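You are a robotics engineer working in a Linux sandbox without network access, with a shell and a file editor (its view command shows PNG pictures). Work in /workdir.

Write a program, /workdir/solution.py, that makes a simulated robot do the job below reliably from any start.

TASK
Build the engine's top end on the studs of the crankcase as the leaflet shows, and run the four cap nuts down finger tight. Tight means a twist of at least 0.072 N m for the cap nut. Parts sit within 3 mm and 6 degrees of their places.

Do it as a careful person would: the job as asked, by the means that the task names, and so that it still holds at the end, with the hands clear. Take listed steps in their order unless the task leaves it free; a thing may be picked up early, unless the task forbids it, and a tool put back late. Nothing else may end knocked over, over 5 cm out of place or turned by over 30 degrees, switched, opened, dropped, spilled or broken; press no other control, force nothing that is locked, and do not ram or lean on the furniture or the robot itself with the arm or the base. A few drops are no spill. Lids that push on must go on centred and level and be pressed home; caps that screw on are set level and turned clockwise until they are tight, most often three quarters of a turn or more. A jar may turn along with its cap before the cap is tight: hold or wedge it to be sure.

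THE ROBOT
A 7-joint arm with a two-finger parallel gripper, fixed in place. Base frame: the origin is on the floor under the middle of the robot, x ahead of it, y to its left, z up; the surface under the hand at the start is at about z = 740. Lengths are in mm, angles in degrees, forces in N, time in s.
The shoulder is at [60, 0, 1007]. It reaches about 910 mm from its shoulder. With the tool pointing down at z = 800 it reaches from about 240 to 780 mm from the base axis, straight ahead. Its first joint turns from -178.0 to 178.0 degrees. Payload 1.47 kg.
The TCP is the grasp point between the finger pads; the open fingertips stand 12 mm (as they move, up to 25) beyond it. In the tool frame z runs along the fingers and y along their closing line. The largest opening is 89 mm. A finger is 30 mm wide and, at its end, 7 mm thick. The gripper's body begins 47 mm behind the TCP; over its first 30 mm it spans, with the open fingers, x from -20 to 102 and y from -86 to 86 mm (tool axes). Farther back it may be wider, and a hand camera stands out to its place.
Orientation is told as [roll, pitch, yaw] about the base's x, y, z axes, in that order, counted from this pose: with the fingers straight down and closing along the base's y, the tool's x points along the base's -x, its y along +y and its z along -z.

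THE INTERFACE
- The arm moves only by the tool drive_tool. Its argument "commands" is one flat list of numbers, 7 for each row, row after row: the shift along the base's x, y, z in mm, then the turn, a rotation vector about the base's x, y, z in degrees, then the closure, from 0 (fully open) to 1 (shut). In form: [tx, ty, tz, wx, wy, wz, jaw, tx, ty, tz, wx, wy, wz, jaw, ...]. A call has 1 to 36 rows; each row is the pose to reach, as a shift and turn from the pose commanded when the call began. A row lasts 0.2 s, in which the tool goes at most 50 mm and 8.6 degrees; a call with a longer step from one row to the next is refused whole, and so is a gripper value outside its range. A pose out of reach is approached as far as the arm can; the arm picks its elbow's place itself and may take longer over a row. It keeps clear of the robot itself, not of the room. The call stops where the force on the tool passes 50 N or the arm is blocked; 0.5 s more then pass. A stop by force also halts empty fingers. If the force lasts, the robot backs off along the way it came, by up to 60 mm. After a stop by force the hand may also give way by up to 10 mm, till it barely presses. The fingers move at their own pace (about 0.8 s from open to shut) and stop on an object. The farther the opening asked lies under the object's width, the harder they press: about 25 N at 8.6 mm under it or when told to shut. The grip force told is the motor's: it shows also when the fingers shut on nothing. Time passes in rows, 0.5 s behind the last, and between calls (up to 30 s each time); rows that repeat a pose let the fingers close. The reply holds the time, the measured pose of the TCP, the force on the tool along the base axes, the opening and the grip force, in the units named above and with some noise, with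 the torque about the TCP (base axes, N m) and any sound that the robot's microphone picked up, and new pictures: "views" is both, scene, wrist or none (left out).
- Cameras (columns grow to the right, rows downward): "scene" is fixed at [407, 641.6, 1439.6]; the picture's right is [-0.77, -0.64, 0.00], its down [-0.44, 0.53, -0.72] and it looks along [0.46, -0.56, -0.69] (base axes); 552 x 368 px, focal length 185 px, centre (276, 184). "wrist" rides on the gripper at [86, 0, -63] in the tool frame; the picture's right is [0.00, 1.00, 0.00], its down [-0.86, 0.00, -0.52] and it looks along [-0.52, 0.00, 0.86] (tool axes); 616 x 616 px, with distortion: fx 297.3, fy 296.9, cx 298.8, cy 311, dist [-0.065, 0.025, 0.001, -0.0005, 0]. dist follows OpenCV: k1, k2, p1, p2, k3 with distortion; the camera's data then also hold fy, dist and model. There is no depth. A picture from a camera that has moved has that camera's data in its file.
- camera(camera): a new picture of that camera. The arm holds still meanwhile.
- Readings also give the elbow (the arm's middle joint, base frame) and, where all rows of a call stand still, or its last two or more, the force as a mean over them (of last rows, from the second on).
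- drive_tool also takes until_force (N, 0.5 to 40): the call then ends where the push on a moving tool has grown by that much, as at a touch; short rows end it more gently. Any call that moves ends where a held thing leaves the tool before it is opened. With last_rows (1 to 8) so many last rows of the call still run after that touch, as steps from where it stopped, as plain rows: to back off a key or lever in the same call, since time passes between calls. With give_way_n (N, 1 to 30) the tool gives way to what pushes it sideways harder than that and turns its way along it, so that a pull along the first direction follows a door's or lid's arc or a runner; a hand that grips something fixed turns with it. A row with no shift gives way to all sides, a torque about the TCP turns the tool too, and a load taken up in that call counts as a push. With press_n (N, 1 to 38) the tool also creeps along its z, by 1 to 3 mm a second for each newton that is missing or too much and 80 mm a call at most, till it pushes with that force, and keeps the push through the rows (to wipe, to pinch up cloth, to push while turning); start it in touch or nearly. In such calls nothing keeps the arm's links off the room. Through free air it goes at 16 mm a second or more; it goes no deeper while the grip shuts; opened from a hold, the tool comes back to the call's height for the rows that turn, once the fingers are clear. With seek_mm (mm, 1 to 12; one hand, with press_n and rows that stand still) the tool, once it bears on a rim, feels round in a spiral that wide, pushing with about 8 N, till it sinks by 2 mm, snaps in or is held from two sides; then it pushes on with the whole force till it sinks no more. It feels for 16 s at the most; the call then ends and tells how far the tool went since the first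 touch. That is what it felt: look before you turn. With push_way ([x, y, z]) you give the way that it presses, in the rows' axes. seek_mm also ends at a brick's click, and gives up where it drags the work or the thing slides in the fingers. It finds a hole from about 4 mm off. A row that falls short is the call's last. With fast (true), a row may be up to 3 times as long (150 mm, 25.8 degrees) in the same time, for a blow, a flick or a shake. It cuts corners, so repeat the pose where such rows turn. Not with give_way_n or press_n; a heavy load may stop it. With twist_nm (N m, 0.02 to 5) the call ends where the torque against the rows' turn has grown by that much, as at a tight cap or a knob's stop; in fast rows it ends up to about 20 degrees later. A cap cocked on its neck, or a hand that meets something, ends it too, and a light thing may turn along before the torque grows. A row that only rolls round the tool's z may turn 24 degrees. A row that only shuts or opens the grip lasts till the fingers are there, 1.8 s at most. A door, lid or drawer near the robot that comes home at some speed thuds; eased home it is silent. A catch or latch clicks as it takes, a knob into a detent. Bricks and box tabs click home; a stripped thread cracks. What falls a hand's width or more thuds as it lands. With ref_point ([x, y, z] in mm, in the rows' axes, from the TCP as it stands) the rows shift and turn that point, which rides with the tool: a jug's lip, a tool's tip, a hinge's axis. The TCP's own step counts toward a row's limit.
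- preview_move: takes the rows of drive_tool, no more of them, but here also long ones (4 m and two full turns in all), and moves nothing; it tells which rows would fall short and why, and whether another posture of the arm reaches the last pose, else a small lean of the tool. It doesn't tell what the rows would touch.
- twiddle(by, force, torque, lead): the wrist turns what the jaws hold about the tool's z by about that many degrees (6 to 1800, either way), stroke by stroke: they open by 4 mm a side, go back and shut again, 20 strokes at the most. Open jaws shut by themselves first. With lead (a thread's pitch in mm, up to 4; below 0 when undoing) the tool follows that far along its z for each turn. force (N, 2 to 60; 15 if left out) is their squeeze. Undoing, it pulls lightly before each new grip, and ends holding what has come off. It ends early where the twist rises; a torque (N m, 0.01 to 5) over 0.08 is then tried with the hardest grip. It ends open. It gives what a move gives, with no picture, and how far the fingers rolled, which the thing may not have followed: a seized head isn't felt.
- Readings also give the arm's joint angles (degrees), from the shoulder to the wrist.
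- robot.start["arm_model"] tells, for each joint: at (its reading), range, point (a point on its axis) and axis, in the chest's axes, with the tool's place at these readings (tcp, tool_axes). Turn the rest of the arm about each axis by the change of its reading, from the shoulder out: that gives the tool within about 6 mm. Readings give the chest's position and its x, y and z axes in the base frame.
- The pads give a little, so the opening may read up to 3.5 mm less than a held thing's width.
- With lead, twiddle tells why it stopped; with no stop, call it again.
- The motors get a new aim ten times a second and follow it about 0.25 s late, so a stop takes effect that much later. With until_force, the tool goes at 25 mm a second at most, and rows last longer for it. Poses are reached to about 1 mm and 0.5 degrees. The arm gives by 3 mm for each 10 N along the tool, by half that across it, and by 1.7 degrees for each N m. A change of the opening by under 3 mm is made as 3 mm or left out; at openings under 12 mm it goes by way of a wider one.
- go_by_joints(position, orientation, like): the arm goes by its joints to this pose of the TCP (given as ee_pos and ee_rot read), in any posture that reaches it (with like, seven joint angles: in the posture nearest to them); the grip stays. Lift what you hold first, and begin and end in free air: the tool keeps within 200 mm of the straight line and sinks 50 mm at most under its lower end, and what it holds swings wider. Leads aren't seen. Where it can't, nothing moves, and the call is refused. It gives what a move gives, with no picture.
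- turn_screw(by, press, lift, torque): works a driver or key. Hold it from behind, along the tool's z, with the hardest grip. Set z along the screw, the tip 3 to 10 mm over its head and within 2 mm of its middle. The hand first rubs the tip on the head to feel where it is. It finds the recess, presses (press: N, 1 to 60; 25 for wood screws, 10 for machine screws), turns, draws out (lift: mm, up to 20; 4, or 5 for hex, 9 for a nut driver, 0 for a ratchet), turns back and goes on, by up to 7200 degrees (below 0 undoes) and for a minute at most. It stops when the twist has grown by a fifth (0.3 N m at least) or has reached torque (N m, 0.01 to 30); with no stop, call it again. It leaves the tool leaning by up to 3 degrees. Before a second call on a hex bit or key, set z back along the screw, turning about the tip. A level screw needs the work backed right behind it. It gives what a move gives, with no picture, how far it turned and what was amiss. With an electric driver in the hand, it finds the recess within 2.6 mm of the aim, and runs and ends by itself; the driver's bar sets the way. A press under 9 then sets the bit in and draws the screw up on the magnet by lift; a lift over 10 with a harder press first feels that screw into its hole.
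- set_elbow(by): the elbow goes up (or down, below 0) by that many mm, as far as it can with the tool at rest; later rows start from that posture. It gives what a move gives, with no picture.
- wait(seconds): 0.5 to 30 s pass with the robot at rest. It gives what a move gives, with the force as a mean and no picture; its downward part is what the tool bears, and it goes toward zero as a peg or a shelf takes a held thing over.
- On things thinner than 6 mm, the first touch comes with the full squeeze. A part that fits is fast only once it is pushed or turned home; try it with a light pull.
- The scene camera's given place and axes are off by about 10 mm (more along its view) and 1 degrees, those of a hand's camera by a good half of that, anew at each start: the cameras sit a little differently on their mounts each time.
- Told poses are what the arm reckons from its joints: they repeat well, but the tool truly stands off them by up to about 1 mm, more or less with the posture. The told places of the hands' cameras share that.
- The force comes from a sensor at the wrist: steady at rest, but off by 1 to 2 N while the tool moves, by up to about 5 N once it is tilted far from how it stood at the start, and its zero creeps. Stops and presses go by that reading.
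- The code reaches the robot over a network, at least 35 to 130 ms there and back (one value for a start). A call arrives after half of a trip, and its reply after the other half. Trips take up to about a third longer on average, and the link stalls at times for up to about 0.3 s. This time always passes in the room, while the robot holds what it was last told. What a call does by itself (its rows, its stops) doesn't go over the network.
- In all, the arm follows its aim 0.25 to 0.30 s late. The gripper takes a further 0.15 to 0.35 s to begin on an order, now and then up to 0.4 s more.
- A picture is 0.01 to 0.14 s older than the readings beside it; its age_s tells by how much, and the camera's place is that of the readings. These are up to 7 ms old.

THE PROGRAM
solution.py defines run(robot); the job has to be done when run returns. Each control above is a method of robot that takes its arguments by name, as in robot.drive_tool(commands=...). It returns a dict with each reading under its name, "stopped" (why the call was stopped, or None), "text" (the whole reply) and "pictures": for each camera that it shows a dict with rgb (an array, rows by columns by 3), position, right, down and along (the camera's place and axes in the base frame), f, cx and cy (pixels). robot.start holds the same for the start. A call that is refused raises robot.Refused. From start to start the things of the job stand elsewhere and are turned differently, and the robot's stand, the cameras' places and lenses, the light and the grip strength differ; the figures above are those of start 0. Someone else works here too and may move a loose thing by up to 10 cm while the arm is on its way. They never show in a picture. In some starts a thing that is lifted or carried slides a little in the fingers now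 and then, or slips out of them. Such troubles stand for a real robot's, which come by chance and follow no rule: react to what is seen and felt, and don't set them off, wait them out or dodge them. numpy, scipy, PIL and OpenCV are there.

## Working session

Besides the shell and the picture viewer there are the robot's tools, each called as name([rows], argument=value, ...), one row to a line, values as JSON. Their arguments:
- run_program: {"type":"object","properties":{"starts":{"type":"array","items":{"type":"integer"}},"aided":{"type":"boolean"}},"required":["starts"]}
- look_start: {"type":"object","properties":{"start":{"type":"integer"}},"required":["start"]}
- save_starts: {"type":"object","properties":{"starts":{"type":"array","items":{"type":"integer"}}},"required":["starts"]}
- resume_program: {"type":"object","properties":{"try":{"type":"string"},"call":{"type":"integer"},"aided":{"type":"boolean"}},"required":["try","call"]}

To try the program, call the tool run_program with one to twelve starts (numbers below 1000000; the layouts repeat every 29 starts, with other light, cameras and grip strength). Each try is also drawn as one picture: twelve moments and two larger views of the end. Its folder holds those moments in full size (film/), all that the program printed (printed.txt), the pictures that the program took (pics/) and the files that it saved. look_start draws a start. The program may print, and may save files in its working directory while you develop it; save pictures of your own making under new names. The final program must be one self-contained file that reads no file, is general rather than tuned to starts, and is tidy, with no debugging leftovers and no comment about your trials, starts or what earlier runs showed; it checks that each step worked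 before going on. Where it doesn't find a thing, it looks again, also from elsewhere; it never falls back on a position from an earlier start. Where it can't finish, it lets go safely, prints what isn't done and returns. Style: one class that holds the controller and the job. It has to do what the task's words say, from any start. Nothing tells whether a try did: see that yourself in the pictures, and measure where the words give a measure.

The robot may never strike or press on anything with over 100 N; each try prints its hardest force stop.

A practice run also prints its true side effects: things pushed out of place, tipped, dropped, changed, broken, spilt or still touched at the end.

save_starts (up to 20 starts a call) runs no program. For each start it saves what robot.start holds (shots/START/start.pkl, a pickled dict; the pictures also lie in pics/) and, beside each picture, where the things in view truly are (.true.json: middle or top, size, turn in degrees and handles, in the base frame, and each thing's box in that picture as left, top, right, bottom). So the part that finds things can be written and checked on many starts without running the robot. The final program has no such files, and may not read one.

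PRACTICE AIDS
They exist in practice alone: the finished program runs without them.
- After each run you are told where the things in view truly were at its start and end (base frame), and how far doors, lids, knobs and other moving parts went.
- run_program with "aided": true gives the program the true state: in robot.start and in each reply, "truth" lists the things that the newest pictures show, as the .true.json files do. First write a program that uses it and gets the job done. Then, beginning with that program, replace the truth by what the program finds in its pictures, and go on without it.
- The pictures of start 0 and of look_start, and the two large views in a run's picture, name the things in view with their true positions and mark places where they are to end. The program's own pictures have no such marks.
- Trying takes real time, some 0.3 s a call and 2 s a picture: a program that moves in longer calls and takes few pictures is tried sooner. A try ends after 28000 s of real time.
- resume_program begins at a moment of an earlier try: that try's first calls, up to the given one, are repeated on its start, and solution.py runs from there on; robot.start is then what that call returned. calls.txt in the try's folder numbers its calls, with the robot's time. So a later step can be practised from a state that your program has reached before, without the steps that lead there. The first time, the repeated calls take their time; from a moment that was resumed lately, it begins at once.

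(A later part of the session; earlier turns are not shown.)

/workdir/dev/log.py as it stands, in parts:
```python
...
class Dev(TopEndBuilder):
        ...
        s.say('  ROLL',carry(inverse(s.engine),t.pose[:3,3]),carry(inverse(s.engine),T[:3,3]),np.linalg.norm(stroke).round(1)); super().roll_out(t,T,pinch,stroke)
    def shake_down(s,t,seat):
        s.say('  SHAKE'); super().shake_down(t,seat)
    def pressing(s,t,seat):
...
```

run_program(starts=[290,291,292,293,294,295,296,297,298,300,303,304])

```text
start 290: the program ran to its end; ended at 732 s after 396 calls; force stops 0; side effects: none; picture: runs/073_start290/film.png
truly, at the start (base frame, mm): new cylinder barrel middle [326.0, -33.0, 778.0], turned -77.0 degrees; new cylinder head middle [500.0, -31.0, 766.0], turned -102.0 degrees; finned cam cover middle [627.0, -59.0, 752.0], turned -102.0 degrees; base gasket middle [302.0, 451.0, 753.0], turned -91.0 degrees; fire ring gasket middle [414.0, 450.0, 753.0], turned -91.0 degrees; cover gasket middle [526.0, 448.0, 753.0], turned -91.0 degrees; hollow dowel middle [635.0, 160.0, 748.0], turned -62.0 degrees; hollow dowel middle [591.0, 335.0, 748.0], turned -40.0 degrees; hollow dowel middle [613.0, 268.0, 748.0], turned 28.0 degrees; hollow dowel middle [267.0, 281.0, 748.0], turned 21.0 degrees; new camshaft middle [493.0, 78.0, 755.0], turned -14.0 degrees; cap nut middle [609.0, 471.0, 748.0], turned 132.0 degrees; cap nut middle [470.0, 316.0, 748.0], turned -78.0 degrees; cap nut middle [591.0, 211.0, 748.0], turned 117.0 degrees; cap nut middle [586.0, 77.0, 748.0], turned 155.0 degrees; dowel block middle [330.0, 207.0, 749.0], turned -90.0 degrees
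truly, at the end (base frame, mm): new cylinder barrel middle [480.0, 208.0, 867.0], turned -90.0 degrees; new cylinder head middle [480.0, 208.0, 937.0], turned -90.0 degrees; finned cam cover middle [627.0, -59.0, 752.0], turned -102.0 degrees; fire ring gasket middle [480.0, 213.0, 906.0], turned -90.0 degrees; cover gasket middle [526.0, 448.0, 753.0], turned -91.0 degrees; new camshaft middle [493.0, 78.0, 755.0], turned -14.0 degrees; cap nut middle [609.0, 471.0, 748.0], turned 132.0 degrees; cap nut middle [333.0, 310.0, 760.0], turned -116.0 degrees; cap nut middle [586.0, 77.0, 748.0], turned 155.0 degrees; dowel block middle [330.0, 207.0, 749.0], turned -90.0 degrees; gasket rest middle [414.0, 449.0, 746.0], turned -91.0 degrees
truly, parts that move: brown mailer left inner wall turns from 90 (shut) to 0 (open) degrees: 0 at the start, 0 to 0 on the way, 0 at the end; brown mailer left wall top turns from 90 (shut) to 0 (open) degrees: 0 at the start, 0 to 0 on the way, 0 at the end; brown mailer left outer wall turns from 90 (shut) to 0 (open) degrees: -0 at the start, -0 to -0 on the way, -0 at the end; brown mailer left front ear turns from 90 (shut) to 0 (open) degrees: -0 at the start, -0 to -0 on the way, -0 at the end

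start 291: the program ran to its end; ended at 2470 s after 1037 calls; force stops 0; side effects: none; picture: runs/073_start291/film.png
truly, at the start (base frame, mm): new cylinder barrel middle [359.0, -423.0, 778.0], turned -6.0 degrees; new cylinder head middle [636.0, -393.0, 766.0], turned -122.0 degrees; finned cam cover middle [668.0, -108.0, 752.0], turned 49.0 degrees; base gasket middle [389.0, 115.0, 753.0], turned -91.0 degrees; fire ring gasket middle [501.0, 114.0, 753.0], turned -91.0 degrees; cover gasket middle [613.0, 112.0, 753.0], turned -91.0 degrees; hollow dowel middle [677.0, -7.0, 748.0], turned -45.0 degrees; hollow dowel middle [451.0, -104.0, 748.0], turned -145.0 degrees; hollow dowel middle [498.0, -400.0, 748.0], turned -20.0 degrees; hollow dowel middle [560.0, -299.0, 748.0], turned 106.0 degrees; new camshaft middle [475.0, -462.0, 755.0], turned -130.0 degrees; cap nut middle [479.0, -214.0, 756.0], turned 78.0 degrees; cap nut middle [606.0, 136.0, 748.0], turned -157.0 degrees; cap nut middle [625.0, -269.0, 748.0], turned 177.0 degrees; cap nut middle [391.0, 193.0, 748.0], turned -8.0 degrees
truly, at the end (base frame, mm): new cylinder barrel middle [530.0, -142.0, 867.0], turned -90.0 degrees; new cylinder head middle [531.0, -142.0, 933.0], turned -90.0 degrees; finned cam cover middle [530.0, -137.0, 972.0], turned -90.0 degrees; cover gasket middle [531.0, -137.0, 959.0], turned -90.0 degrees; cap nut middle [503.0, -178.0, 993.0], turned 173.0 degrees; cap nut middle [503.0, -122.0, 993.0], turned -3.0 degrees; cap nut middle [557.0, -178.0, 993.0], turned 133.0 degrees; cap nut middle [557.0, -122.0, 993.0], turned -53.0 degrees; dowel block middle [380.0, -143.0, 749.0], turned -90.0 degrees; gasket rest middle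 [501.0, 113.0, 746.0], turned -91.0 degrees; top end leaflet middle [861.0, -308.0, 873.0], turned -90.0 degrees
truly, parts that move: brown mailer left inner wall turns from 90 (shut) to 0 (open) degrees: 0 at the start, 0 to 0 on the way, 0 at the end; brown mailer left wall top turns from 90 (shut) to 0 (open) degrees: 0 at the start, 0 to 0 on the way, 0 at the end; brown mailer left front ear turns from 90 (shut) to 0 (open) degrees: -0 at the start, -0 to -0 on the way, -0 at the end; brown mailer left back ear turns from 90 (shut) to 0 (open) degrees: 0 at the start, 0 to 0 on the way, 0 at the end; brown mailer left outer wall turns from 90 (shut) to 0 (open) degrees: -0 at the start, -0 to -0 on the way, -0 at the end

start 292: the program ran to its end; ended at 2160 s after 902 calls; force stops 0; side effects: none; picture: runs/073_start292/film.png
truly, at the start (base frame, mm): new cylinder barrel middle [289.0, 184.0, 778.0], turned 27.0 degrees; new cylinder head middle [427.0, 292.0, 766.0], turned 31.0 degrees; finned cam cover middle [456.0, 451.0, 752.0], turned -33.0 degrees; base gasket middle [-4.0, 555.0, 753.0], turned -41.0 degrees; fire ring gasket middle [70.0, 640.0, 753.0], turned -41.0 degrees; cover gasket middle [143.0, 724.0, 753.0], turned -41.0 degrees; hollow dowel middle [365.0, 614.0, 748.0], turned -75.0 degrees; hollow dowel middle [233.0, 381.0, 748.0], turned -118.0 degrees; new camshaft middle [354.0, 385.0, 755.0], turned -142.0 degrees; cap nut middle [119.0, 795.0, 748.0], turned -162.0 degrees; cap nut middle [153.0, 542.0, 748.0], turned -63.0 degrees; cap nut middle [-68.0, 600.0, 748.0], turned -170.0 degrees; dowel block middle [158.0, 380.0, 749.0], turned -45.0 degrees
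truly, at the end (base frame, mm): new cylinder barrel middle [263.0, 486.0, 867.0], turned -45.0 degrees; new cylinder head middle [263.0, 486.0, 933.0], turned -45.0 degrees; finned cam cover middle [260.0, 490.0, 972.0], turned -45.0 degrees; cover gasket middle [261.0, 488.0, 959.0], turned -45.0 degrees; cap nut middle [268.0, 520.0, 993.0], turned -12.0 degrees; cap nut middle [269.0, 442.0, 993.0], turned 7.0 degrees; cap nut middle [230.0, 482.0, 993.0], turned -72.0 degrees; cap nut middle [308.0, 480.0, 993.0], turned 104.0 degrees; dowel block middle [158.0, 380.0, 749.0], turned -45.0 degrees; gasket rest middle [70.0, 639.0, 746.0], turned -41.0 degrees
truly, parts that move: brown mailer left inner wall turns from 90 (shut) to 0 (open) degrees: 0 at the start, 0 to 0 on the way, 0 at the end; brown mailer left wall top turns from 90 (shut) to 0 (open) degrees: 0 at the start, 0 to 0 on the way, 0 at the end; brown mailer left outer wall turns from 90 (shut) to 0 (open) degrees: -0 at the start, -0 to -0 on the way, -0 at the end; brown mailer left front ear turns from 90 (shut) to 0 (open) degrees: -0 at the start, -0 to -0 on the way, -0 at the end

start 293: the program ran to its end; ended at 2336 s after 960 calls; force stops 0; side effects: none; picture: runs/073_start293/film.png
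truly, at the start (base frame, mm): new cylinder barrel middle [399.0, -169.0, 778.0], turned 101.0 degrees; new cylinder head middle [519.0, -29.0, 766.0], turned -82.0 degrees; finned cam cover middle [647.0, -49.0, 752.0], turned -102.0 degrees; base gasket middle [405.0, 401.0, 753.0], turned -91.0 degrees; fire ring gasket middle [517.0, 398.0, 753.0], turned -91.0 degrees; cover gasket middle [629.0, 395.0, 753.0], turned -91.0 degrees; hollow dowel middle [642.0, 134.0, 748.0], turned -136.0 degrees; hollow dowel middle [334.0, -66.0, 748.0], turned -60.0 degrees; hollow dowel middle [640.0, 94.0, 748.0], turned 68.0 degrees; new camshaft middle [568.0, -169.0, 755.0], turned 41.0 degrees; cap nut middle [537.0, 344.0, 761.0], turned -6.0 degrees; cap nut middle [525.0, 412.0, 762.0], turned 142.0 degrees; cap nut middle [378.0, 429.0, 762.0], turned -91.0 degrees; cap nut middle [534.0, 297.0, 748.0], turned 131.0 degrees; dowel block middle [380.0, 157.0, 749.0], turned -90.0 degrees
truly, at the end (base frame, mm): new cylinder barrel middle [529.0, 158.0, 867.0], turned -90.0 degrees; new cylinder head middle [530.0, 158.0, 933.0], turned -90.0 degrees; finned cam cover middle [530.0, 163.0, 972.0], turned -90.0 degrees; cover gasket middle [530.0, 163.0, 959.0], turned -90.0 degrees; cap nut middle [503.0, 178.0, 993.0], turned -151.0 degrees; cap nut middle [557.0, 122.0, 993.0], turned 170.0 degrees; cap nut middle [503.0, 122.0, 993.0], turned 80.0 degrees; cap nut middle [557.0, 178.0, 993.0], turned -63.0 degrees; dowel block middle [380.0, 157.0, 749.0], turned -90.0 degrees; gasket rest middle [517.0, 397.0, 746.0], turned -91.0 degrees
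truly, parts that move: brown mailer left inner wall turns from 90 (shut) to 0 (open) degrees: 0 at the start, 0 to 0 on the way, 0 at the end; brown mailer left wall top turns from 90 (shut) to 0 (open) degrees: 0 at the start, 0 to 0 on the way, 0 at the end; brown mailer left outer wall turns from 90 (shut) to 0 (open) degrees: -0 at the start, -0 to -0 on the way, -0 at the end; brown mailer left front ear turns from 90 (shut) to 0 (open) degrees: -0 at the start, -0 to -0 on the way, -0 at the end

start 294: the program ran to its end; ended at 2657 s after 1118 calls; force stops 0; side effects: none; picture: runs/073_start294/film.png
truly, at the start (base frame, mm): new cylinder barrel middle [376.0, -223.0, 778.0], turned -88.0 degrees; new cylinder head middle [523.0, -256.0, 766.0], turned -176.0 degrees; finned cam cover middle [667.0, -215.0, 752.0], turned -110.0 degrees; base gasket middle [375.0, 316.0, 753.0], turned -100.0 degrees; fire ring gasket middle [494.0, 307.0, 753.0], turned -94.0 degrees; cover gasket middle [605.0, 300.0, 753.0], turned -94.0 degrees; hollow dowel middle [582.0, 201.0, 748.0], turned 82.0 degrees; hollow dowel middle [588.0, -74.0, 748.0], turned -102.0 degrees; hollow dowel middle [439.0, 180.0, 748.0], turned -167.0 degrees; new camshaft middle [441.0, 248.0, 755.0], turned -51.0 degrees; cap nut middle [609.0, 288.0, 746.0], turned -178.0 degrees; cap nut middle [391.0, 394.0, 746.0], turned 123.0 degrees; cap nut middle [315.0, -31.0, 748.0], turned 33.0 degrees; cap nut middle [437.0, 145.0, 746.0], turned -44.0 degrees; dowel block middle [369.0, -4.0, 749.0], turned -89.0 degrees
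truly, at the end (base frame, mm): new cylinder barrel middle [530.0, 58.0, 867.0], turned -90.0 degrees; new cylinder head middle [531.0, 58.0, 933.0], turned -90.0 degrees; finned cam cover middle [530.0, 62.0, 972.0], turned -90.0 degrees; cap nut middle [503.0, 78.0, 993.0], turned -109.0 degrees; cap nut middle [557.0, 78.0, 993.0], turned -108.0 degrees; cap nut middle [557.0, 22.0, 993.0], turned -170.0 degrees; cap nut middle [503.0, 22.0, 993.0], turned 125.0 degrees; dowel block middle [369.0, -4.0, 749.0], turned -89.0 degrees; top end leaflet middle [855.0, -38.0, 873.0], turned -90.0 degrees; gasket rest middle [493.0, 307.0, 746.0], turned -94.0 degrees
truly, parts that move: brown mailer left inner wall turns from 90 (shut) to 0 (open) degrees: 0 at the start, 0 to 0 on the way, 0 at the end; brown mailer left wall top turns from 90 (shut) to 0 (open) degrees: 0 at the start, 0 to 0 on the way, 0 at the end; brown mailer left back ear turns from 90 (shut) to 0 (open) degrees: 0 at the start, 0 to 0 on the way, 0 at the end; brown mailer left outer wall turns from 90 (shut) to 0 (open) degrees: -0 at the start, -0 to -0 on the way, -0 at the end; brown mailer left lid wing turns from 90 (shut) to 0 (open) degrees: 0 at the start, 0 to 0 on the way, 0 at the end

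start 295: the program ran to its end; ended at 3499 s after 1503 calls; force stops 0; side effects: none; picture: runs/073_start295/film.png
truly, at the start (base frame, mm): new cylinder barrel middle [328.0, 78.0, 778.0], turned 14.0 degrees; new cylinder head middle [471.0, 151.0, 766.0], turned 1.0 degrees; finned cam cover middle [602.0, 165.0, 752.0], turned 97.0 degrees; base gasket middle [329.0, 654.0, 753.0], turned -93.0 degrees; fire ring gasket middle [441.0, 648.0, 753.0], turned -93.0 degrees; cover gasket middle [553.0, 641.0, 753.0], turned -93.0 degrees; hollow dowel middle [537.0, 528.0, 748.0], turned -170.0 degrees; hollow dowel middle [258.0, 448.0, 748.0], turned -104.0 degrees; hollow dowel middle [580.0, 310.0, 748.0], turned 6.0 degrees; new camshaft middle [322.0, 621.0, 760.0], turned -103.0 degrees; cap nut middle [417.0, 692.0, 762.0], turned 151.0 degrees; cap nut middle [338.0, 444.0, 760.0], turned -49.0 degrees; cap nut middle [629.0, 505.0, 748.0], turned -34.0 degrees; cap nut middle [453.0, 549.0, 747.0], turned -6.0 degrees; dowel block middle [336.0, 394.0, 749.0], turned -86.0 degrees
truly, at the end (base frame, mm): new cylinder barrel middle [480.0, 408.0, 867.0], turned -90.0 degrees; new cylinder head middle [480.0, 409.0, 933.0], turned -90.0 degrees; finned cam cover middle [480.0, 413.0, 972.0], turned -90.0 degrees; base gasket middle [480.0, 413.0, 841.0], turned -90.0 degrees; cover gasket middle [480.0, 415.0, 959.0], turned -90.0 degrees; cap nut middle [507.0, 372.0, 993.0], turned -16.0 degrees; cap nut middle [453.0, 428.0, 993.0], turned 101.0 degrees; cap nut middle [453.0, 372.0, 993.0], turned 52.0 degrees; cap nut middle [507.0, 428.0, 993.0], turned 133.0 degrees; dowel block middle [336.0, 394.0, 749.0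], turned -86.0 degrees; gasket rest middle [441.0, 647.0, 746.0], turned -93.0 degrees; top end leaflet middle [804.0, 232.0, 873.0], turned -88.0 degrees
truly, parts that move: brown mailer left lid wing turns from 90 (shut) to 0 (open) degrees: 0 at the start, 0 to 0 on the way, 0 at the end; brown mailer left inner wall turns from 90 (shut) to 0 (open) degrees: 0 at the start, 0 to 0 on the way, 0 at the end; brown mailer left back ear turns from 90 (shut) to 0 (open) degrees: 0 at the start, 0 to 0 on the way, 0 at the end; brown mailer left wall top turns from 90 (shut) to 0 (open) degrees: 0 at the start, 0 to 0 on the way, 0 at the end; brown mailer left outer wall turns from 90 (shut) to 0 (open) degrees: -0 at the start, -0 to -0 on the way, -0 at the end; brown mailer left front ear turns from 90 (shut) to 0 (open) degrees: -0 at the start, -0 to -0 on the way, -0 at the end

start 296: the program ran to its end; ended at 2663 s after 1113 calls; force stops 0; side effects: none; picture: runs/073_start296/film.png
truly, at the start (base frame, mm): new cylinder barrel middle [361.0, -668.0, 778.0], turned -18.0 degrees; new cylinder head middle [588.0, -496.0, 766.0], turned 111.0 degrees; finned cam cover middle [554.0, -647.0, 752.0], turned 56.0 degrees; base gasket middle [315.0, -102.0, 753.0], turned -92.0 degrees; fire ring gasket middle [427.0, -105.0, 753.0], turned -92.0 degrees; cover gasket middle [539.0, -109.0, 753.0], turned -92.0 degrees; hollow dowel middle [516.0, -219.0, 748.0], turned 50.0 degrees; hollow dowel middle [443.0, -210.0, 748.0], turned 82.0 degrees; hollow dowel middle [622.0, -126.0, 748.0], turned -103.0 degrees; new camshaft middle [427.0, -461.0, 759.0], turned -115.0 degrees; cap nut middle [600.0, -354.0, 748.0], turned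 -128.0 degrees; cap nut middle [257.0, -127.0, 746.0], turned 166.0 degrees; cap nut middle [586.0, -210.0, 748.0], turned -47.0 degrees; cap nut middle [640.0, -348.0, 748.0], turned -44.0 degrees
truly, at the end (base frame, mm): new cylinder barrel middle [480.0, -342.0, 867.0], turned -90.0 degrees; new cylinder head middle [480.0, -342.0, 933.0], turned -91.0 degrees; finned cam cover middle [481.0, -337.0, 972.0], turned -90.0 degrees; cover gasket middle [481.0, -337.0, 959.0], turned -90.0 degrees; cap nut middle [453.0, -322.0, 993.0], turned 26.0 degrees; cap nut middle [507.0, -322.0, 993.0], turned -20.0 degrees; cap nut middle [453.0, -378.0, 993.0], turned 143.0 degrees; cap nut middle [507.0, -378.0, 993.0], turned -95.0 degrees; dowel block middle [330.0, -343.0, 749.0], turned -90.0 degrees; top end leaflet middle [799.0, -428.0, 873.0], turned -89.0 degrees; gasket rest middle [427.0, -106.0, 746.0], turned -92.0 degrees
truly, parts that move: brown mailer left inner wall turns from 90 (shut) to 0 (open) degrees: 0 at the start, 0 to 0 on the way, 0 at the end; brown mailer left wall top turns from 90 (shut) to 0 (open) degrees: 0 at the start, 0 to 0 on the way, 0 at the end; brown mailer left outer wall turns from 90 (shut) to 0 (open) degrees: -0 at the start, -0 to -0 on the way, -0 at the end; brown mailer left front ear turns from 90 (shut) to 0 (open) degrees: -0 at the start, -0 to -0 on the way, -0 at the end; brown mailer left back ear turns from 90 (shut) to 0 (open) degrees: 0 at the start, 0 to 0 on the way, 0 at the end; brown mailer left lid wing turns from 90 (shut) to 0 (open) degrees: 0 at the start, 0 to 0 on the way, 0 at the end

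start 297: the program ran to its end; ended at 2398 s after 961 calls; force stops 0; side effects: none; picture: runs/073_start297/film.png
truly, at the start (base frame, mm): new cylinder barrel middle [403.0, -205.0, 778.0], turned 65.0 degrees; new cylinder head middle [581.0, -143.0, 766.0], turned -157.0 degrees; finned cam cover middle [591.0, -7.0, 752.0], turned 93.0 degrees; base gasket middle [323.0, 351.0, 753.0], turned -90.0 degrees; fire ring gasket middle [435.0, 351.0, 753.0], turned -90.0 degrees; cover gasket middle [547.0, 351.0, 753.0], turned -90.0 degrees; hollow dowel middle [403.0, 251.0, 748.0], turned 136.0 degrees; hollow dowel middle [634.0, 335.0, 748.0], turned -144.0 degrees; hollow dowel middle [360.0, 245.0, 748.0], turned -19.0 degrees; new camshaft middle [396.0, -116.0, 755.0], turned -142.0 degrees; cap nut middle [552.0, 355.0, 748.0], turned 163.0 degrees; cap nut middle [585.0, 218.0, 748.0], turned -33.0 degrees; cap nut middle [404.0, 305.0, 762.0], turned -81.0 degrees; cap nut middle [592.0, 167.0, 748.0], turned 48.0 degrees
truly, at the end (base frame, mm): new cylinder barrel middle [480.0, 108.0, 867.0], turned -89.0 degrees; new cylinder head middle [481.0, 109.0, 933.0], turned -90.0 degrees; finned cam cover middle [480.0, 113.0, 972.0], turned -90.0 degrees; cover gasket middle [481.0, 113.0, 959.0], turned -90.0 degrees; cap nut middle [507.0, 128.0, 993.0], turned 10.0 degrees; cap nut middle [453.0, 72.0, 993.0], turned 87.0 degrees; cap nut middle [507.0, 72.0, 993.0], turned 31.0 degrees; cap nut middle [453.0, 128.0, 993.0], turned -25.0 degrees; dowel block middle [318.0, 69.0, 749.0], turned -87.0 degrees; gasket rest middle [435.0, 350.0, 746.0], turned -90.0 degrees; top end leaflet middle [782.0, -125.0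, 873.0], turned -92.0 degrees
truly, parts that move: brown mailer left inner wall turns from 90 (shut) to 0 (open) degrees: 0 at the start, 0 to 0 on the way, 0 at the end; brown mailer left wall top turns from 90 (shut) to 0 (open) degrees: 0 at the start, 0 to 0 on the way, 0 at the end; brown mailer left outer wall turns from 90 (shut) to 0 (open) degrees: -0 at the start, -0 to -0 on the way, -0 at the end; brown mailer left lid wing turns from 90 (shut) to 0 (open) degrees: 0 at the start, 0 to 0 on the way, 0 at the end

start 298: the program ran to its end; ended at 3111 s after 1283 calls; force stops 0; side effects: none; picture: runs/073_start298/film.png
truly, at the start (base frame, mm): new cylinder barrel middle [403.0, -239.0, 778.0], turned 5.0 degrees; new cylinder head middle [519.0, -117.0, 766.0], turned -171.0 degrees; finned cam cover middle [623.0, -265.0, 752.0], turned 82.0 degrees; base gasket middle [377.0, 306.0, 753.0], turned -89.0 degrees; fire ring gasket middle [489.0, 309.0, 753.0], turned -89.0 degrees; cover gasket middle [601.0, 311.0, 753.0], turned -89.0 degrees; hollow dowel middle [657.0, -82.0, 748.0], turned -104.0 degrees; hollow dowel middle [692.0, -48.0, 748.0], turned -45.0 degrees; hollow dowel middle [509.0, 193.0, 748.0], turned -124.0 degrees; new camshaft middle [333.0, 93.0, 761.0], turned 38.0 degrees; cap nut middle [436.0, -59.0, 746.0], turned -177.0 degrees; cap nut middle [650.0, 239.0, 746.0], turned -74.0 degrees; cap nut middle [487.0, 356.0, 762.0], turned 104.0 degrees; cap nut middle [573.0, 179.0, 748.0], turned -168.0 degrees; dowel block middle [378.0, 32.0, 749.0], turned -96.0 degrees
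truly, at the end (base frame, mm): new cylinder barrel middle [530.0, 58.0, 867.0], turned -90.0 degrees; new cylinder head middle [530.0, 59.0, 933.0], turned -90.0 degrees; finned cam cover middle [530.0, 63.0, 972.0], turned -90.0 degrees; cover gasket middle [530.0, 63.0, 959.0], turned -90.0 degrees; cap nut middle [557.0, 78.0, 993.0], turned 79.0 degrees; cap nut middle [503.0, 22.0, 993.0], turned -22.0 degrees; cap nut middle [503.0, 78.0, 993.0], turned 154.0 degrees; cap nut middle [557.0, 22.0, 993.0], turned -134.0 degrees; dowel block middle [378.0, 32.0, 749.0], turned -96.0 degrees; gasket rest middle [489.0, 308.0, 746.0], turned -89.0 degrees; top end leaflet middle [842.0, -96.0, 873.0], turned -96.0 degrees
truly, parts that move: brown mailer left inner wall turns from 90 (shut) to 0 (open) degrees: 0 at the start, 0 to 0 on the way, 0 at the end; brown mailer left wall top turns from 90 (shut) to 0 (open) degrees: 0 at the start, 0 to 0 on the way, 0 at the end; brown mailer left outer wall turns from 90 (shut) to 0 (open) degrees: -0 at the start, -0 to -0 on the way, -0 at the end; brown mailer left front ear turns from 90 (shut) to 0 (open) degrees: -0 at the start, -0 to -0 on the way, -0 at the end; brown mailer left back ear turns from 90 (shut) to 0 (open) degrees: 0 at the start, 0 to 0 on the way, 0 at the end; brown mailer left lid wing turns from 90 (shut) to 0 (open) degrees: 0 at the start, 0 to 0 on the way, 0 at the end

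start 300: the program ran to its end; ended at 2385 s after 975 calls; force stops 0; side effects: none; picture: runs/073_start300/film.png
truly, at the start (base frame, mm): new cylinder barrel middle [502.0, 76.0, 778.0], turned 162.0 degrees; new cylinder head middle [639.0, 150.0, 766.0], turned 144.0 degrees; finned cam cover middle [627.0, 332.0, 752.0], turned -61.0 degrees; base gasket middle [114.0, 417.0, 753.0], turned -49.0 degrees; fire ring gasket middle [198.0, 491.0, 753.0], turned -49.0 degrees; cover gasket middle [282.0, 565.0, 753.0], turned -49.0 degrees; hollow dowel middle [519.0, 203.0, 748.0], turned -73.0 degrees; hollow dowel middle [537.0, 373.0, 748.0], turned 175.0 degrees; new camshaft middle [158.0, 269.0, 755.0], turned 126.0 degrees; cap nut middle [181.0, 396.0, 752.0], turned -99.0 degrees; cap nut middle [365.0, 259.0, 748.0], turned 72.0 degrees; dowel block middle [278.0, 230.0, 749.0], turned -47.0 degrees; spark plug box middle [629.0, -42.0, 750.0], turned 39.0 degrees
truly, at the end (base frame, mm): new cylinder barrel middle [404.0, 345.0, 867.0], turned -45.0 degrees; new cylinder head middle [405.0, 345.0, 933.0], turned -45.0 degrees; finned cam cover middle [402.0, 349.0, 972.0], turned -45.0 degrees; cover gasket middle [402.0, 348.0, 959.0], turned -45.0 degrees; cap nut middle [371.0, 340.0, 993.0], turned 177.0 degrees; cap nut middle [409.0, 378.0, 993.0], turned 128.0 degrees; cap nut middle [411.0, 301.0, 993.0], turned 9.0 degrees; cap nut middle [449.0, 339.0, 993.0], turned 63.0 degrees; dowel block middle [278.0, 230.0, 749.0], turned -47.0 degrees; gasket rest middle [198.0, 491.0, 746.0], turned -49.0 degrees; top end leaflet middle [758.0, 474.0, 873.0], turned -45.0 degrees
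truly, parts that move: brown mailer left inner wall turns from 90 (shut) to 0 (open) degrees: 0 at the start, 0 to 0 on the way, 0 at the end; brown mailer left outer wall turns from 90 (shut) to 0 (open) degrees: -0 at the start, -0 to -0 on the way, -0 at the end; brown mailer left front ear turns from 90 (shut) to 0 (open) degrees: -0 at the start, -0 to -0 on the way, -0 at the end; brown mailer left back ear turns from 90 (shut) to 0 (open) degrees: 0 at the start, 0 to 0 on the way, 0 at the end; brown mailer left wall top turns from 90 (shut) to 0 (open) degrees: 0 at the start, 0 to 0 on the way, 0 at the end; brown mailer left lid wing turns from 90 (shut) to 0 (open) degrees: 0 at the start, 0 to 0 on the way, 0 at the end

start 303: the program ran to its end; ended at 3104 s after 1323 calls; force stops 0; side effects: none; picture: runs/073_start303/film.png
truly, at the start (base frame, mm): new cylinder barrel middle [602.0, 189.0, 778.0], turned -61.0 degrees; new cylinder head middle [719.0, 284.0, 766.0], turned -49.0 degrees; finned cam cover middle [560.0, 452.0, 752.0], turned 122.0 degrees; base gasket middle [127.0, 488.0, 753.0], turned -45.0 degrees; fire ring gasket middle [206.0, 568.0, 753.0], turned -45.0 degrees; cover gasket middle [285.0, 647.0, 753.0], turned -45.0 degrees; hollow dowel middle [285.0, 496.0, 748.0], turned 33.0 degrees; hollow dowel middle [378.0, 583.0, 748.0], turned 96.0 degrees; hollow dowel middle [554.0, 319.0, 748.0], turned 60.0 degrees; new camshaft middle [216.0, 438.0, 761.0], turned -111.0 degrees; cap nut middle [330.0, 519.0, 748.0], turned -60.0 degrees; cap nut middle [346.0, 320.0, 760.0], turned 141.0 degrees; cap nut middle [551.0, 354.0, 746.0], turned -39.0 degrees
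truly, at the end (base frame, mm): new cylinder barrel middle [405.0, 415.0, 867.0], turned -45.0 degrees; new cylinder head middle [404.0, 415.0, 933.0], turned -45.0 degrees; finned cam cover middle [401.0, 419.0, 972.0], turned -45.0 degrees; top end leaflet middle [721.0, 536.0, 873.0], turned -44.0 degrees; chain link box middle [778.0, 177.0, 748.0], turned -51.0 degrees; piston ring box middle [711.0, 110.0, 748.0], turned -41.0 degrees; spark plug box middle [629.0, 28.0, 750.0], turned 39.0 degrees; brown mailer left inner wall middle [729.0, -18.0, 742.0], turned to 0.0 degrees (shut 90.0, open 0.0); dowel block middle [299.0, 309.0, 749.0], turned -45.0 degrees; brown mailer left back ear middle [845.0, -16.0, 741.0], turned to 0.0 degrees (shut 90.0, open 0.0)
truly, parts that move: brown mailer left inner wall turns from 90 (shut) to 0 (open) degrees: 0 at the start, 0 to 0 on the way, 0 at the end; brown mailer left wall top turns from 90 (shut) to 0 (open) degrees: 0 at the start, 0 to 0 on the way, 0 at the end; brown mailer left outer wall turns from 90 (shut) to 0 (open) degrees: -0 at the start, -0 to -0 on the way, -0 at the end; brown mailer left back ear turns from 90 (shut) to 0 (open) degrees: 0 at the start, 0 to 0 on the way, 0 at the end; brown mailer left lid wing turns from 90 (shut) to 0 (open) degrees: 0 at the start, 0 to 0 on the way, 0 at the end; brown mailer left front ear turns from 90 (shut) to 0 (open) degrees: -0 at the start, -0 to -0 on the way, -0 at the end; brown mailer tuck flap turns from 90 (shut) to 0 (open) degrees: -0 at the start, -0 to -0 on the way, -0 at the end; brown mailer back wall turns from 90 (shut) to 0 (open) degrees: -0 at the start, -0 to -0 on the way, -0 at the end

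start 304: the program ran to its end; ended at 2438 s after 1017 calls; force stops 0; side effects: none; picture: runs/073_start304/film.png
truly, at the start (base frame, mm): new cylinder barrel middle [347.0, 169.0, 778.0], turned 9.0 degrees; new cylinder head middle [582.0, 135.0, 766.0], turned 20.0 degrees; finned cam cover middle [659.0, 296.0, 752.0], turned -79.0 degrees; base gasket middle [335.0, 655.0, 753.0], turned -90.0 degrees; fire ring gasket middle [447.0, 654.0, 753.0], turned -90.0 degrees; cover gasket middle [559.0, 653.0, 753.0], turned -90.0 degrees; hollow dowel middle [442.0, 552.0, 748.0], turned 56.0 degrees; hollow dowel middle [512.0, 237.0, 748.0], turned -42.0 degrees; hollow dowel middle [394.0, 268.0, 748.0], turned 75.0 degrees; new camshaft middle [306.0, 318.0, 767.0], turned -98.0 degrees; cap nut middle [557.0, 668.0, 746.0], turned -164.0 degrees; cap nut middle [360.0, 249.0, 746.0], turned -87.0 degrees; cap nut middle [431.0, 284.0, 748.0], turned -90.0 degrees; cap nut middle [295.0, 591.0, 748.0], turned -163.0 degrees; dowel block middle [330.0, 407.0, 749.0], turned -90.0 degrees
truly, at the end (base frame, mm): new cylinder barrel middle [479.0, 408.0, 867.0], turned -90.0 degrees; new cylinder head middle [480.0, 409.0, 933.0], turned -90.0 degrees; finned cam cover middle [480.0, 413.0, 972.0], turned -90.0 degrees; cover gasket middle [480.0, 412.0, 959.0], turned -90.0 degrees; cap nut middle [507.0, 428.0, 993.0], turned -36.0 degrees; cap nut middle [453.0, 372.0, 993.0], turned 138.0 degrees; cap nut middle [507.0, 372.0, 993.0], turned 53.0 degrees; cap nut middle [453.0, 428.0, 993.0], turned 57.0 degrees; dowel block middle [330.0, 408.0, 749.0], turned -90.0 degrees; gasket rest middle [447.0, 653.0, 746.0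], turned -90.0 degrees
truly, parts that move: brown mailer left inner wall turns from 90 (shut) to 0 (open) degrees: 0 at the start, 0 to 0 on the way, 0 at the end; brown mailer left outer wall turns from 90 (shut) to 0 (open) degrees: -0 at the start, -0 to -0 on the way, -0 at the end; brown mailer left front ear turns from 90 (shut) to 0 (open) degrees: -0 at the start, -0 to -0 on the way, -0 at the end; brown mailer left lid wing turns from 90 (shut) to 0 (open) degrees: 0 at the start, 0 to 0 on the way, 0 at the end; brown mailer left back ear turns from 90 (shut) to 0 (open) degrees: 0 at the start, 0 to 0 on the way, 0 at the end; brown mailer left wall top turns from 90 (shut) to 0 (open) degrees: 0 at the start, 0 to 0 on the way, 0 at the end
```

```bash
cd /workdir; cat sm.sh; ./sm.sh 073 2>&1 | cut -c1-220; grep -v "twidd" runs/073_start290/log.txt | tail -30 | cut -c1-200
```

```text
#!/bin/bash
for d in runs/$1*; do echo "$d: $(grep -v '^ *[0-9#]' $d/log.txt | cut -c1-70 | sed 's/; trying again//' | uniq -c | awk '{$1=$1};1' | tr '\n' '|')"; done
runs/073_start290: 1 the head has stuck over its seat|1 Stopped: Dev.shake_down() takes 3 positional arguments but 4 were give|1 real 992 cpu 69 MB 307|
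runs/073_start291: 2 the cap nut has left the fingers|1 The top end is built and its four cap nuts are tight.|1 real 2498 cpu 179 MB 388|
runs/073_start292: 1 The top end is built and its four cap nuts are tight.|1 real 2306 cpu 114 MB 303|
runs/073_start293: 1 the cap nut may have been moved|1 The top end is built and its four cap nuts are tight.|1 real 2467 cpu 112 MB 307|
runs/073_start294: 1 the cap nut is not where it was seen|1 The top end is built and its four cap nuts are tight.|1 real 2617 cpu 148 MB 306|
runs/073_start295: 1 the base gasket has left the fingers|1 the base gasket has stuck over its seat|1 the dowel has left the fingers|1 the dowel is not where it was seen|2 the fingers did not get the dowel|1 the dowel ha
runs/073_start296: 1 the cover has left the fingers|1 the cap nut may have been moved|2 the cap nut has left the fingers|1 The top end is built and its four cap nuts are tight.|1 real 2747 cpu 177 MB 306|
runs/073_start297: 1 the fire ring gasket has stuck over its seat|2 the cap nut may have been moved|1 The top end is built and its four cap nuts are tight.|1 real 2600 cpu 139 MB 307|
runs/073_start298: 3 the dowel has left the fingers|1 the dowel may have been moved|2 something is in the fingers' way to the dowel|1 the cap nut has left the fingers|1 The top end is built and its four cap nuts are tigh
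runs/073_start300: 1 the dowel is not where it was seen|1 the cover has left the fingers|1 the cap nut has left the fingers|1 The top end is built and its four cap nuts are tight.|1 real 2493 cpu 162 MB 360|
runs/073_start303: 1 the head has left the fingers|1 the cap nut has left the fingers|1 the arm did not get where it was sent: stopped in row 1: the held thin|3 no cap nut is in sight|1 the cap nut is not where it was se
runs/073_start304: 2 the dowel has stuck over its seat|1 the fire ring gasket has stuck over its seat|1 The top end is built and its four cap nuts are tight.|1 real 2616 cpu 131 MB 310|
 544   take dowel lean -0 roll 0 open 23 cost 1.1 seat 
 561   confirm 0.79 [-0.6 -0.5 -0.2] 
 572   held w9.9
 577   inspect [0. 0. 0.] [0. 0. 0.] 
 587   lowered to -0.3 [ 0.  -0.2  0.5]
 599   fitted 0.66 [0. 0. 2.] tilt 0.0
 599   examined True 
 599 == fire ring gasket #315 real 830
 608   locate fire ring gasket [-239, -87, 13] r563 moved 1.1 
 608   take fire ring gasket lean 35 roll 0 open 84 cost 3.4 seat 
 623   confirm 0.81 [ 0.1  0.  -0.1] 
 634   held w74.1
 640   inspect [0. 0. 0.] [0. 0. 0.] 
      #344 drive z931.7 F[0.0, 0.1, -0.3] w74.1 stopped in row 7: the force on the tool changed by as much as was asked; the commanded pose now lies on the row's line, as far along as the tool got {"j
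 650   lowered to +3.4 [ 0.   0.1 -0.3]
 664   fitted 0.80 [0.6 0.1 0. ] tilt 0.5
 664   examined True 
 664 == head #354 real 905
 674   locate head [232, 23, 52] r441 moved 0.4 
 674   take head lean 0 roll 0 open 38 cost 0.6 seat 
 686   confirm 0.93 [-0.3 -0.1  0.3] 
 696   held w26.7
 702   inspect [0.3 0.5 0.3] [ 0.6  0.1 -0.1] 
      #386 drive z972.6 F[-0.1, 0.1, -4.7] w26.7 stopped in row 6: the force on the tool changed by as much as was asked; the commanded pose now lies on the row's line, as far along as the tool got {"
 715   lowered to +6.4 [-0.1  0.1 -4.7]
 732   fitted 0.89 [1.1 0.8 4.6] tilt 2.5
 732   examined False 
the head has stuck over its seat; trying again
Stopped: Dev.shake_down() takes 3 positional arguments but 4 were given. Not fitted: head, camshaft, cover gasket, cover, cap nut, cap nut, cap nut, cap nut.
real 992 cpu 69 MB 307
```

```bash
cd /workdir && sed -i 's/def shake_down(s,t,seat):/def shake_down(s,t,seat,g):/; s/super().shake_down(t,seat)/super().shake_down(t,seat,g)/' dev/log.py; grep -v "twidd" runs/073_start303/log.txt | sed -n '/== cap nut/,$p' | cut -c1-200
```

```text
 954 == cap nut #526 real 1294
 985   locate cap nut [17, -106, 11] r428 moved 1.7 
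 985   take cap nut lean -0 roll 0 open 20 cost 2.7 seat 
1002   confirm 0.92 [-0.2  1.   1. ] 
1015   held w12.0
1020   inspect [0. 0. 0.] [0. 0. 0.] 
1207   tight at -2.0
1220   fitted 0.85 [-0.2  0.2 -0.8] tilt 0.0
1220   examined True 
1220 == cap nut #586 real 1666
1245   locate cap nut [-130, 31, 0] r584 moved 0.5 
1245   take cap nut lean 12 roll 0 open 26 cost 8.0 PARK 
1258   confirm 0.94 [0.  0.5 0. ] 
1271   held w14.0
1293   parked cap nut [208, -8, 0] r559
1307   locate cap nut [207, -8, -1] r558 moved 1.1 
1307   take cap nut lean -0 roll 0 open 26 cost 0.0 seat 
1322   confirm 0.94 [1.2 0.5 0.5] 
1334   held w14.0
1340   inspect [0. 0. 0.] [0. 0. 0.] 
      #655 drive z1018.8 F[0.3, 0.7, -0.3] w14.0 stopped in row 12: the force on the tool changed by as much as was asked; the commanded pose now lies on the row's line, as far along as the tool got {
1513   tight at -0.8
1525   fitted 0.87 [ 0.   0.  -0.8] tilt 0.0
1525   examined True 
1525 == cap nut #677 real 1896
1541   locate cap nut [-183, 107, 7] r671 moved 0.6 
1541   take cap nut lean 12 roll 0 open 25 cost 11.1 PARK 
1560   confirm 0.86 [-0.2  0.   0. ] 
1572   held w12.0
1596   parked cap nut [208, -8, 1] r559
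1614   locate cap nut [208, -8, -1] r559 moved 2.1 
1614   take cap nut lean -0 roll 0 open 26 cost 0.1 seat 
1634   confirm 0.94 [0.5 0.2 0.5] 
1644   held w14.0
1650   inspect [0. 0. 0.] [0. 0. 0.] 
      #751 drive z1018.6 F[1.5, -0.4, -0.4] w14.0 stopped in row 12: the force on the tool changed by as much as was asked; the commanded pose now lies on the row's line, as far along as the tool got 
1832   tight at +0.1
1844   fitted 0.85 [-0.4  1.1  0. ] tilt 0.0
1844   examined True 
1844 == cap nut #776 real 2117
1854   locate cap nut [154, 59, 6] r608 moved 0.9 
1854   take cap nut lean -0 roll 0 open 29 cost 12.1 PARK 
1874   confirm 0.88 [2.  2.8 4. ] 
1884   held w17.2
1908   parked cap nut [-118, -134, 17] r422
1916   locate cap nut [-115, -138, 20] r417 moved 5.4 
1916   take cap nut lean -0 roll 0 open 29 cost 18.6 PARK 
1932   confirm 0.92 [ 2.8 -0.2  1.2] 
1941   held w17.2
      #835 drive z789.0 F[0.8, 0.7, -0.6] w16.8 stopped in row 6: the force on the tool changed by as much as was asked; the commanded pose now lies on the row's line, as far along as the tool got {"j
1962   parked cap nut [-116, -137, 15] r419
1972   locate cap nut [-117, -130, 20] r426 moved 8.4 
1972   take cap nut lean -0 roll 0 open 29 cost 25.6 PARK 
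1985   confirm 0.86 [-1.   1.   0.5] 
1996   held w17.2
      #864 drive z789.4 F[2.3, 0.5, 3.3] w17.2 stopped in row 6: the force on the tool changed by as much as was asked; the commanded pose now lies on the row's line, as far along as the tool got {"jo
2014   parked cap nut [-116, -137, 15] r419
2034   locate cap nut [-112, -125, 19] r429 moved 12.7 
2034   take cap nut lean -0 roll 0 open 27 cost 32.5 PARK 
2052   confirm 0.89 [0. 0. 0.] 
2062   held w15.6
the cap nut has left the fingers; trying again
      #902 drive z1045.6 F[1.4, -0.3, 0.0] w0.0 stopped in row 1: the held thing left the tool; the commanded pose is now the measured one {"joints allow a turn about the tool's z of": [320.0, -40.0],
the arm did not get where it was sent: stopped in row 1: the held thing left the tool; the commanded pose is now the measured one; trying again
2134 stock bk0.99 rk0.76
2160 stock bk0.99 rk0.80
2230   fitted 0.00 [0. 0. 0.] tilt 0.0
2234   fitted 0.00 [0. 0. 0.] tilt 0.0
2234   fitted 0.00 [0. 0. 0.] tilt 0.0
2239   fitted 0.09 [-2.2 28.1  0. ] tilt 0.0
2239   fitted 0.09 [-2.2 28.1  0. ] tilt 0.0
2250   fitted 0.06 [ 0.8 27.6  0. ] tilt 0.0
2250   fitted 0.00 [0. 0. 0.] tilt 0.0
2250   examined None 
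no cap nut is in sight; trying again
2294 stock bk0.99 rk0.77
2315 stock bk0.99 rk0.72
no cap nut is in sight; trying again
2429 stock bk0.97 rk0.78
2455 stock bk0.94 rk0.80
no cap nut is in sight; trying again
2574 stock bk0.97 rk0.84 ct0.65
the cap nut is not where it was seen; trying again
2644 stock bk0.99 rk0.84
2670 stock bk0.99 rk0.85
no cap nut is in sight; trying again
2786 stock bk0.93 rk0.74 ct0.67
the cap nut is not where it was seen; trying again
2865 stock bk0.98 rk0.78 ct0.83
the cap nut is not where it was seen; trying again
2938 stock bk0.94 rk0.79
2960 stock bk0.99 rk0.79
no cap nut is in sight; trying again
3080 stock bk0.97 rk0.80 ct0.60
the cap nut is not where it was seen; trying again
Stopped: the cap nut is not where it was seen. Not fitted: cap nut.
real 2888 cpu 258 MB 377
```

```bash
cd /workdir && grep -v "twidd" runs/073_start295/log.txt | grep -v "inspect\|confirm" | sed -n '/== base gasket/,/== head/p' | cut -c1-130; grep -v '^ *[0-9#]' runs/073_start295/log.txt
```

```text
 252 == base gasket #122 real 491
 263   locate base gasket [-234, -167, 13] r696 moved 0.3 
 273   locate camshaft [-213, -171, 20] r675 moved 0.5 
 273   take camshaft lean -0 roll 2 open 89 cost 10.6 PARK 
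 295   held w80.7
 320   parked camshaft [339, 151, 15] r559
 343   locate base gasket [-234, -167, 13] r696 moved 0.3 
 343   take base gasket lean -45 roll 1 open 84 cost 8.7 seat 
      #186 drive z871.3 F[1.0, 1.1, 0.2] w70.4 stopped in row 2: the held thing left the tool; the commanded pose is now the measu
the base gasket has left the fingers; trying again
 426 stock bk0.94 rk0.80 bl0.99 hd0.99 cr0.93 bt0.91 ft0.91 ct0.95 ct0.65 ct0.90 ct0.82 ct0.78 ct0.76 dl0.65 dl0.59
 458   locate base gasket [-199, -174, 14] r661 moved 0.5 
 458   take base gasket lean -52 roll -0 open 84 cost 10.2 seat 
 497   held w73.9
      #253 drive z867.0 F[0.8, 1.0, 1.2] w73.9 stopped in row 7: the force on the tool changed by as much as was asked; the comman
 520   lowered to +3.8 [0.8 1.  1.2]
 538   fitted 0.65 [-0.9 -0.1  7.1] tilt 6.3
 538   examined False 
the base gasket has stuck over its seat; trying again
 538   pressing z 865.1 lean 55
      #274 drive z872.2 F[0.8, 1.0, 1.3] w65.1 stopped in row 9: the force on the tool changed by as much as was asked; the comman
 568   rubbed [11.9 -0.2 32.2] -> [12.   0.5 24.5] [0.9 0.5 5. ]
 584   fitted 0.65 [ 0.1 -0.5  0.2] tilt 0.4
 584   examined True 
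 584 == barrel #285 real 847
 598   locate barrel [326, -131, 76] r287 moved 0.2 
 598   take barrel lean -0 roll -0 open 37 cost 3.8 seat 
 622   held w25.5
 649   lowered to -0.6 [-0.5 -0.3 -6.8]
 665   fitted 0.94 [-0.   0.4  0.9] tilt 0.0
 665   examined True 
 665 == dowel #333 real 932
 677   locate dowel [-7, 137, 0] r688 moved 0.8 
 677   take dowel lean -0 roll 0 open 23 cost 0.7 seat 
 701   held w9.9
 716   lowered to +0.2 [ 0.1  0.2 -0.1]
 729   fitted 1.01 [ 0.  0. -1.] tilt 0.0
 729   examined True 
 729 == dowel #371 real 998
 748   locate dowel [-132, 47, 0] r712 moved 0.8 
 748   take dowel lean -50 roll 0 open 23 cost 4.5 seat 
 775   held w9.9
      #395 drive z964.2 F[-1.1, 0.4, -0.1] w0.0 stopped in row 3: the held thing left the tool; the commanded pose is now the meas
the dowel has left the fingers; trying again
 843 stock bk0.87 rk0.79 hd0.94 cr0.96 ft0.90 ct0.89 ct0.70 ct0.90 ct0.85 ct0.82 ct0.79 dl0.37
the dowel is not where it was seen; trying again
 969 stock bk0.88 rk0.72 hd0.99 cr0.95 ft0.88 ct0.94 ct0.62 ct0.91 ct0.83 ct0.76 ct0.77 dl0.73
 998   locate dowel [-99, 119, 4] r736 moved 16.1 
 998   take dowel lean -55 roll 0 open 24 cost 21.1 PARK 
the fingers did not get the dowel; trying again
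1103 stock bk0.94 rk0.75 hd0.93 cr0.96 ft0.93 ct0.95 ct0.61 ct0.89 ct0.85 ct0.82 ct0.77 dl0.40
1134   locate dowel [-100, 120, 4] r737 moved 1.7 
1134   take dowel lean 35 roll 0 open 24 cost 22.2 PARK 
the fingers did not get the dowel; trying again
1213 stock bk0.93 rk0.82 hd0.96 cr0.95 ft0.89 ct0.94 ct0.66 ct0.90 ct0.85 ct0.85 ct0.78 dl0.45
1243   locate dowel [-105, 104, 5] r730 moved 0.6 
1243   take dowel lean -55 roll 0 open 24 cost 22.9 PARK 
1280   held w9.9
1304   parked dowel [140, 48, 0] r531
1314   locate dowel [139, 48, 0] r531 moved 0.7 
1314   take dowel lean -0 roll 0 open 23 cost 0.7 seat 
1334   held w9.9
      #642 drive z1042.9 F[-0.5, 0.1, -0.2] w0.0 stopped in row 7: the held thing left the tool; the commanded pose is now the mea
the dowel has left the fingers; trying again
1396 stock bk0.92 rk0.82 hd0.94 cr0.97 ft0.90 ct0.96 ct0.68 ct0.89 ct0.83 ct0.79 ct0.78 dl0.55
1421   locate dowel [219, 67, 4] r511 moved 16.4 
1421   take dowel lean -0 roll 0 open 28 cost 21.4 PARK 
1445   held w18.0
1467   parked dowel [135, 42, 5] r529
1482   locate dowel [146, 52, 5] r531 moved 15.2 
1482   take dowel lean -0 roll 0 open 22 cost 0.9 seat 
1502   held w9.9
1529   lowered to +0.8 [-0.8  1.1  1.2]
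1546   fitted 0.99 [0. 0. 0.] tilt 0.0
1546   examined True 
1546 == fire ring gasket #749 real 1758
1558   locate fire ring gasket [-233, -55, 13] r740 moved 0.4 
1581   locate cap nut [-289, -81, 14] r779 moved 0.0 
1581   take cap nut lean -24 roll 0 open 26 cost 9.0 PARK 
1611   held w13.2
1635   parked cap nut [-96, -164, 13] r569
1646   locate fire ring gasket [-233, -55, 13] r740 moved 0.3 
1646   take fire ring gasket lean -20 roll 0 open 84 cost 18.3 seat 
1667   held w73.9
1683   lowered to -0.2 [0.1 0.5 0.8]
1696   fitted 0.80 [0.2 0.7 0.5] tilt 0.2
1696   examined True 
1696 == head #834 real 1843
the base gasket has left the fingers; trying again
the base gasket has stuck over its seat; trying again
the dowel has left the fingers; trying again
the dowel is not where it was seen; trying again
the fingers did not get the dowel; trying again
the fingers did not get the dowel; trying again
the dowel has left the fingers; trying again
the cap nut does not find its stud; trying again
the cap nut has left the fingers; trying again
the cap nut has left the fingers; trying again
The top end is built and its four cap nuts are tight.
real 3095 cpu 290 MB 354
```

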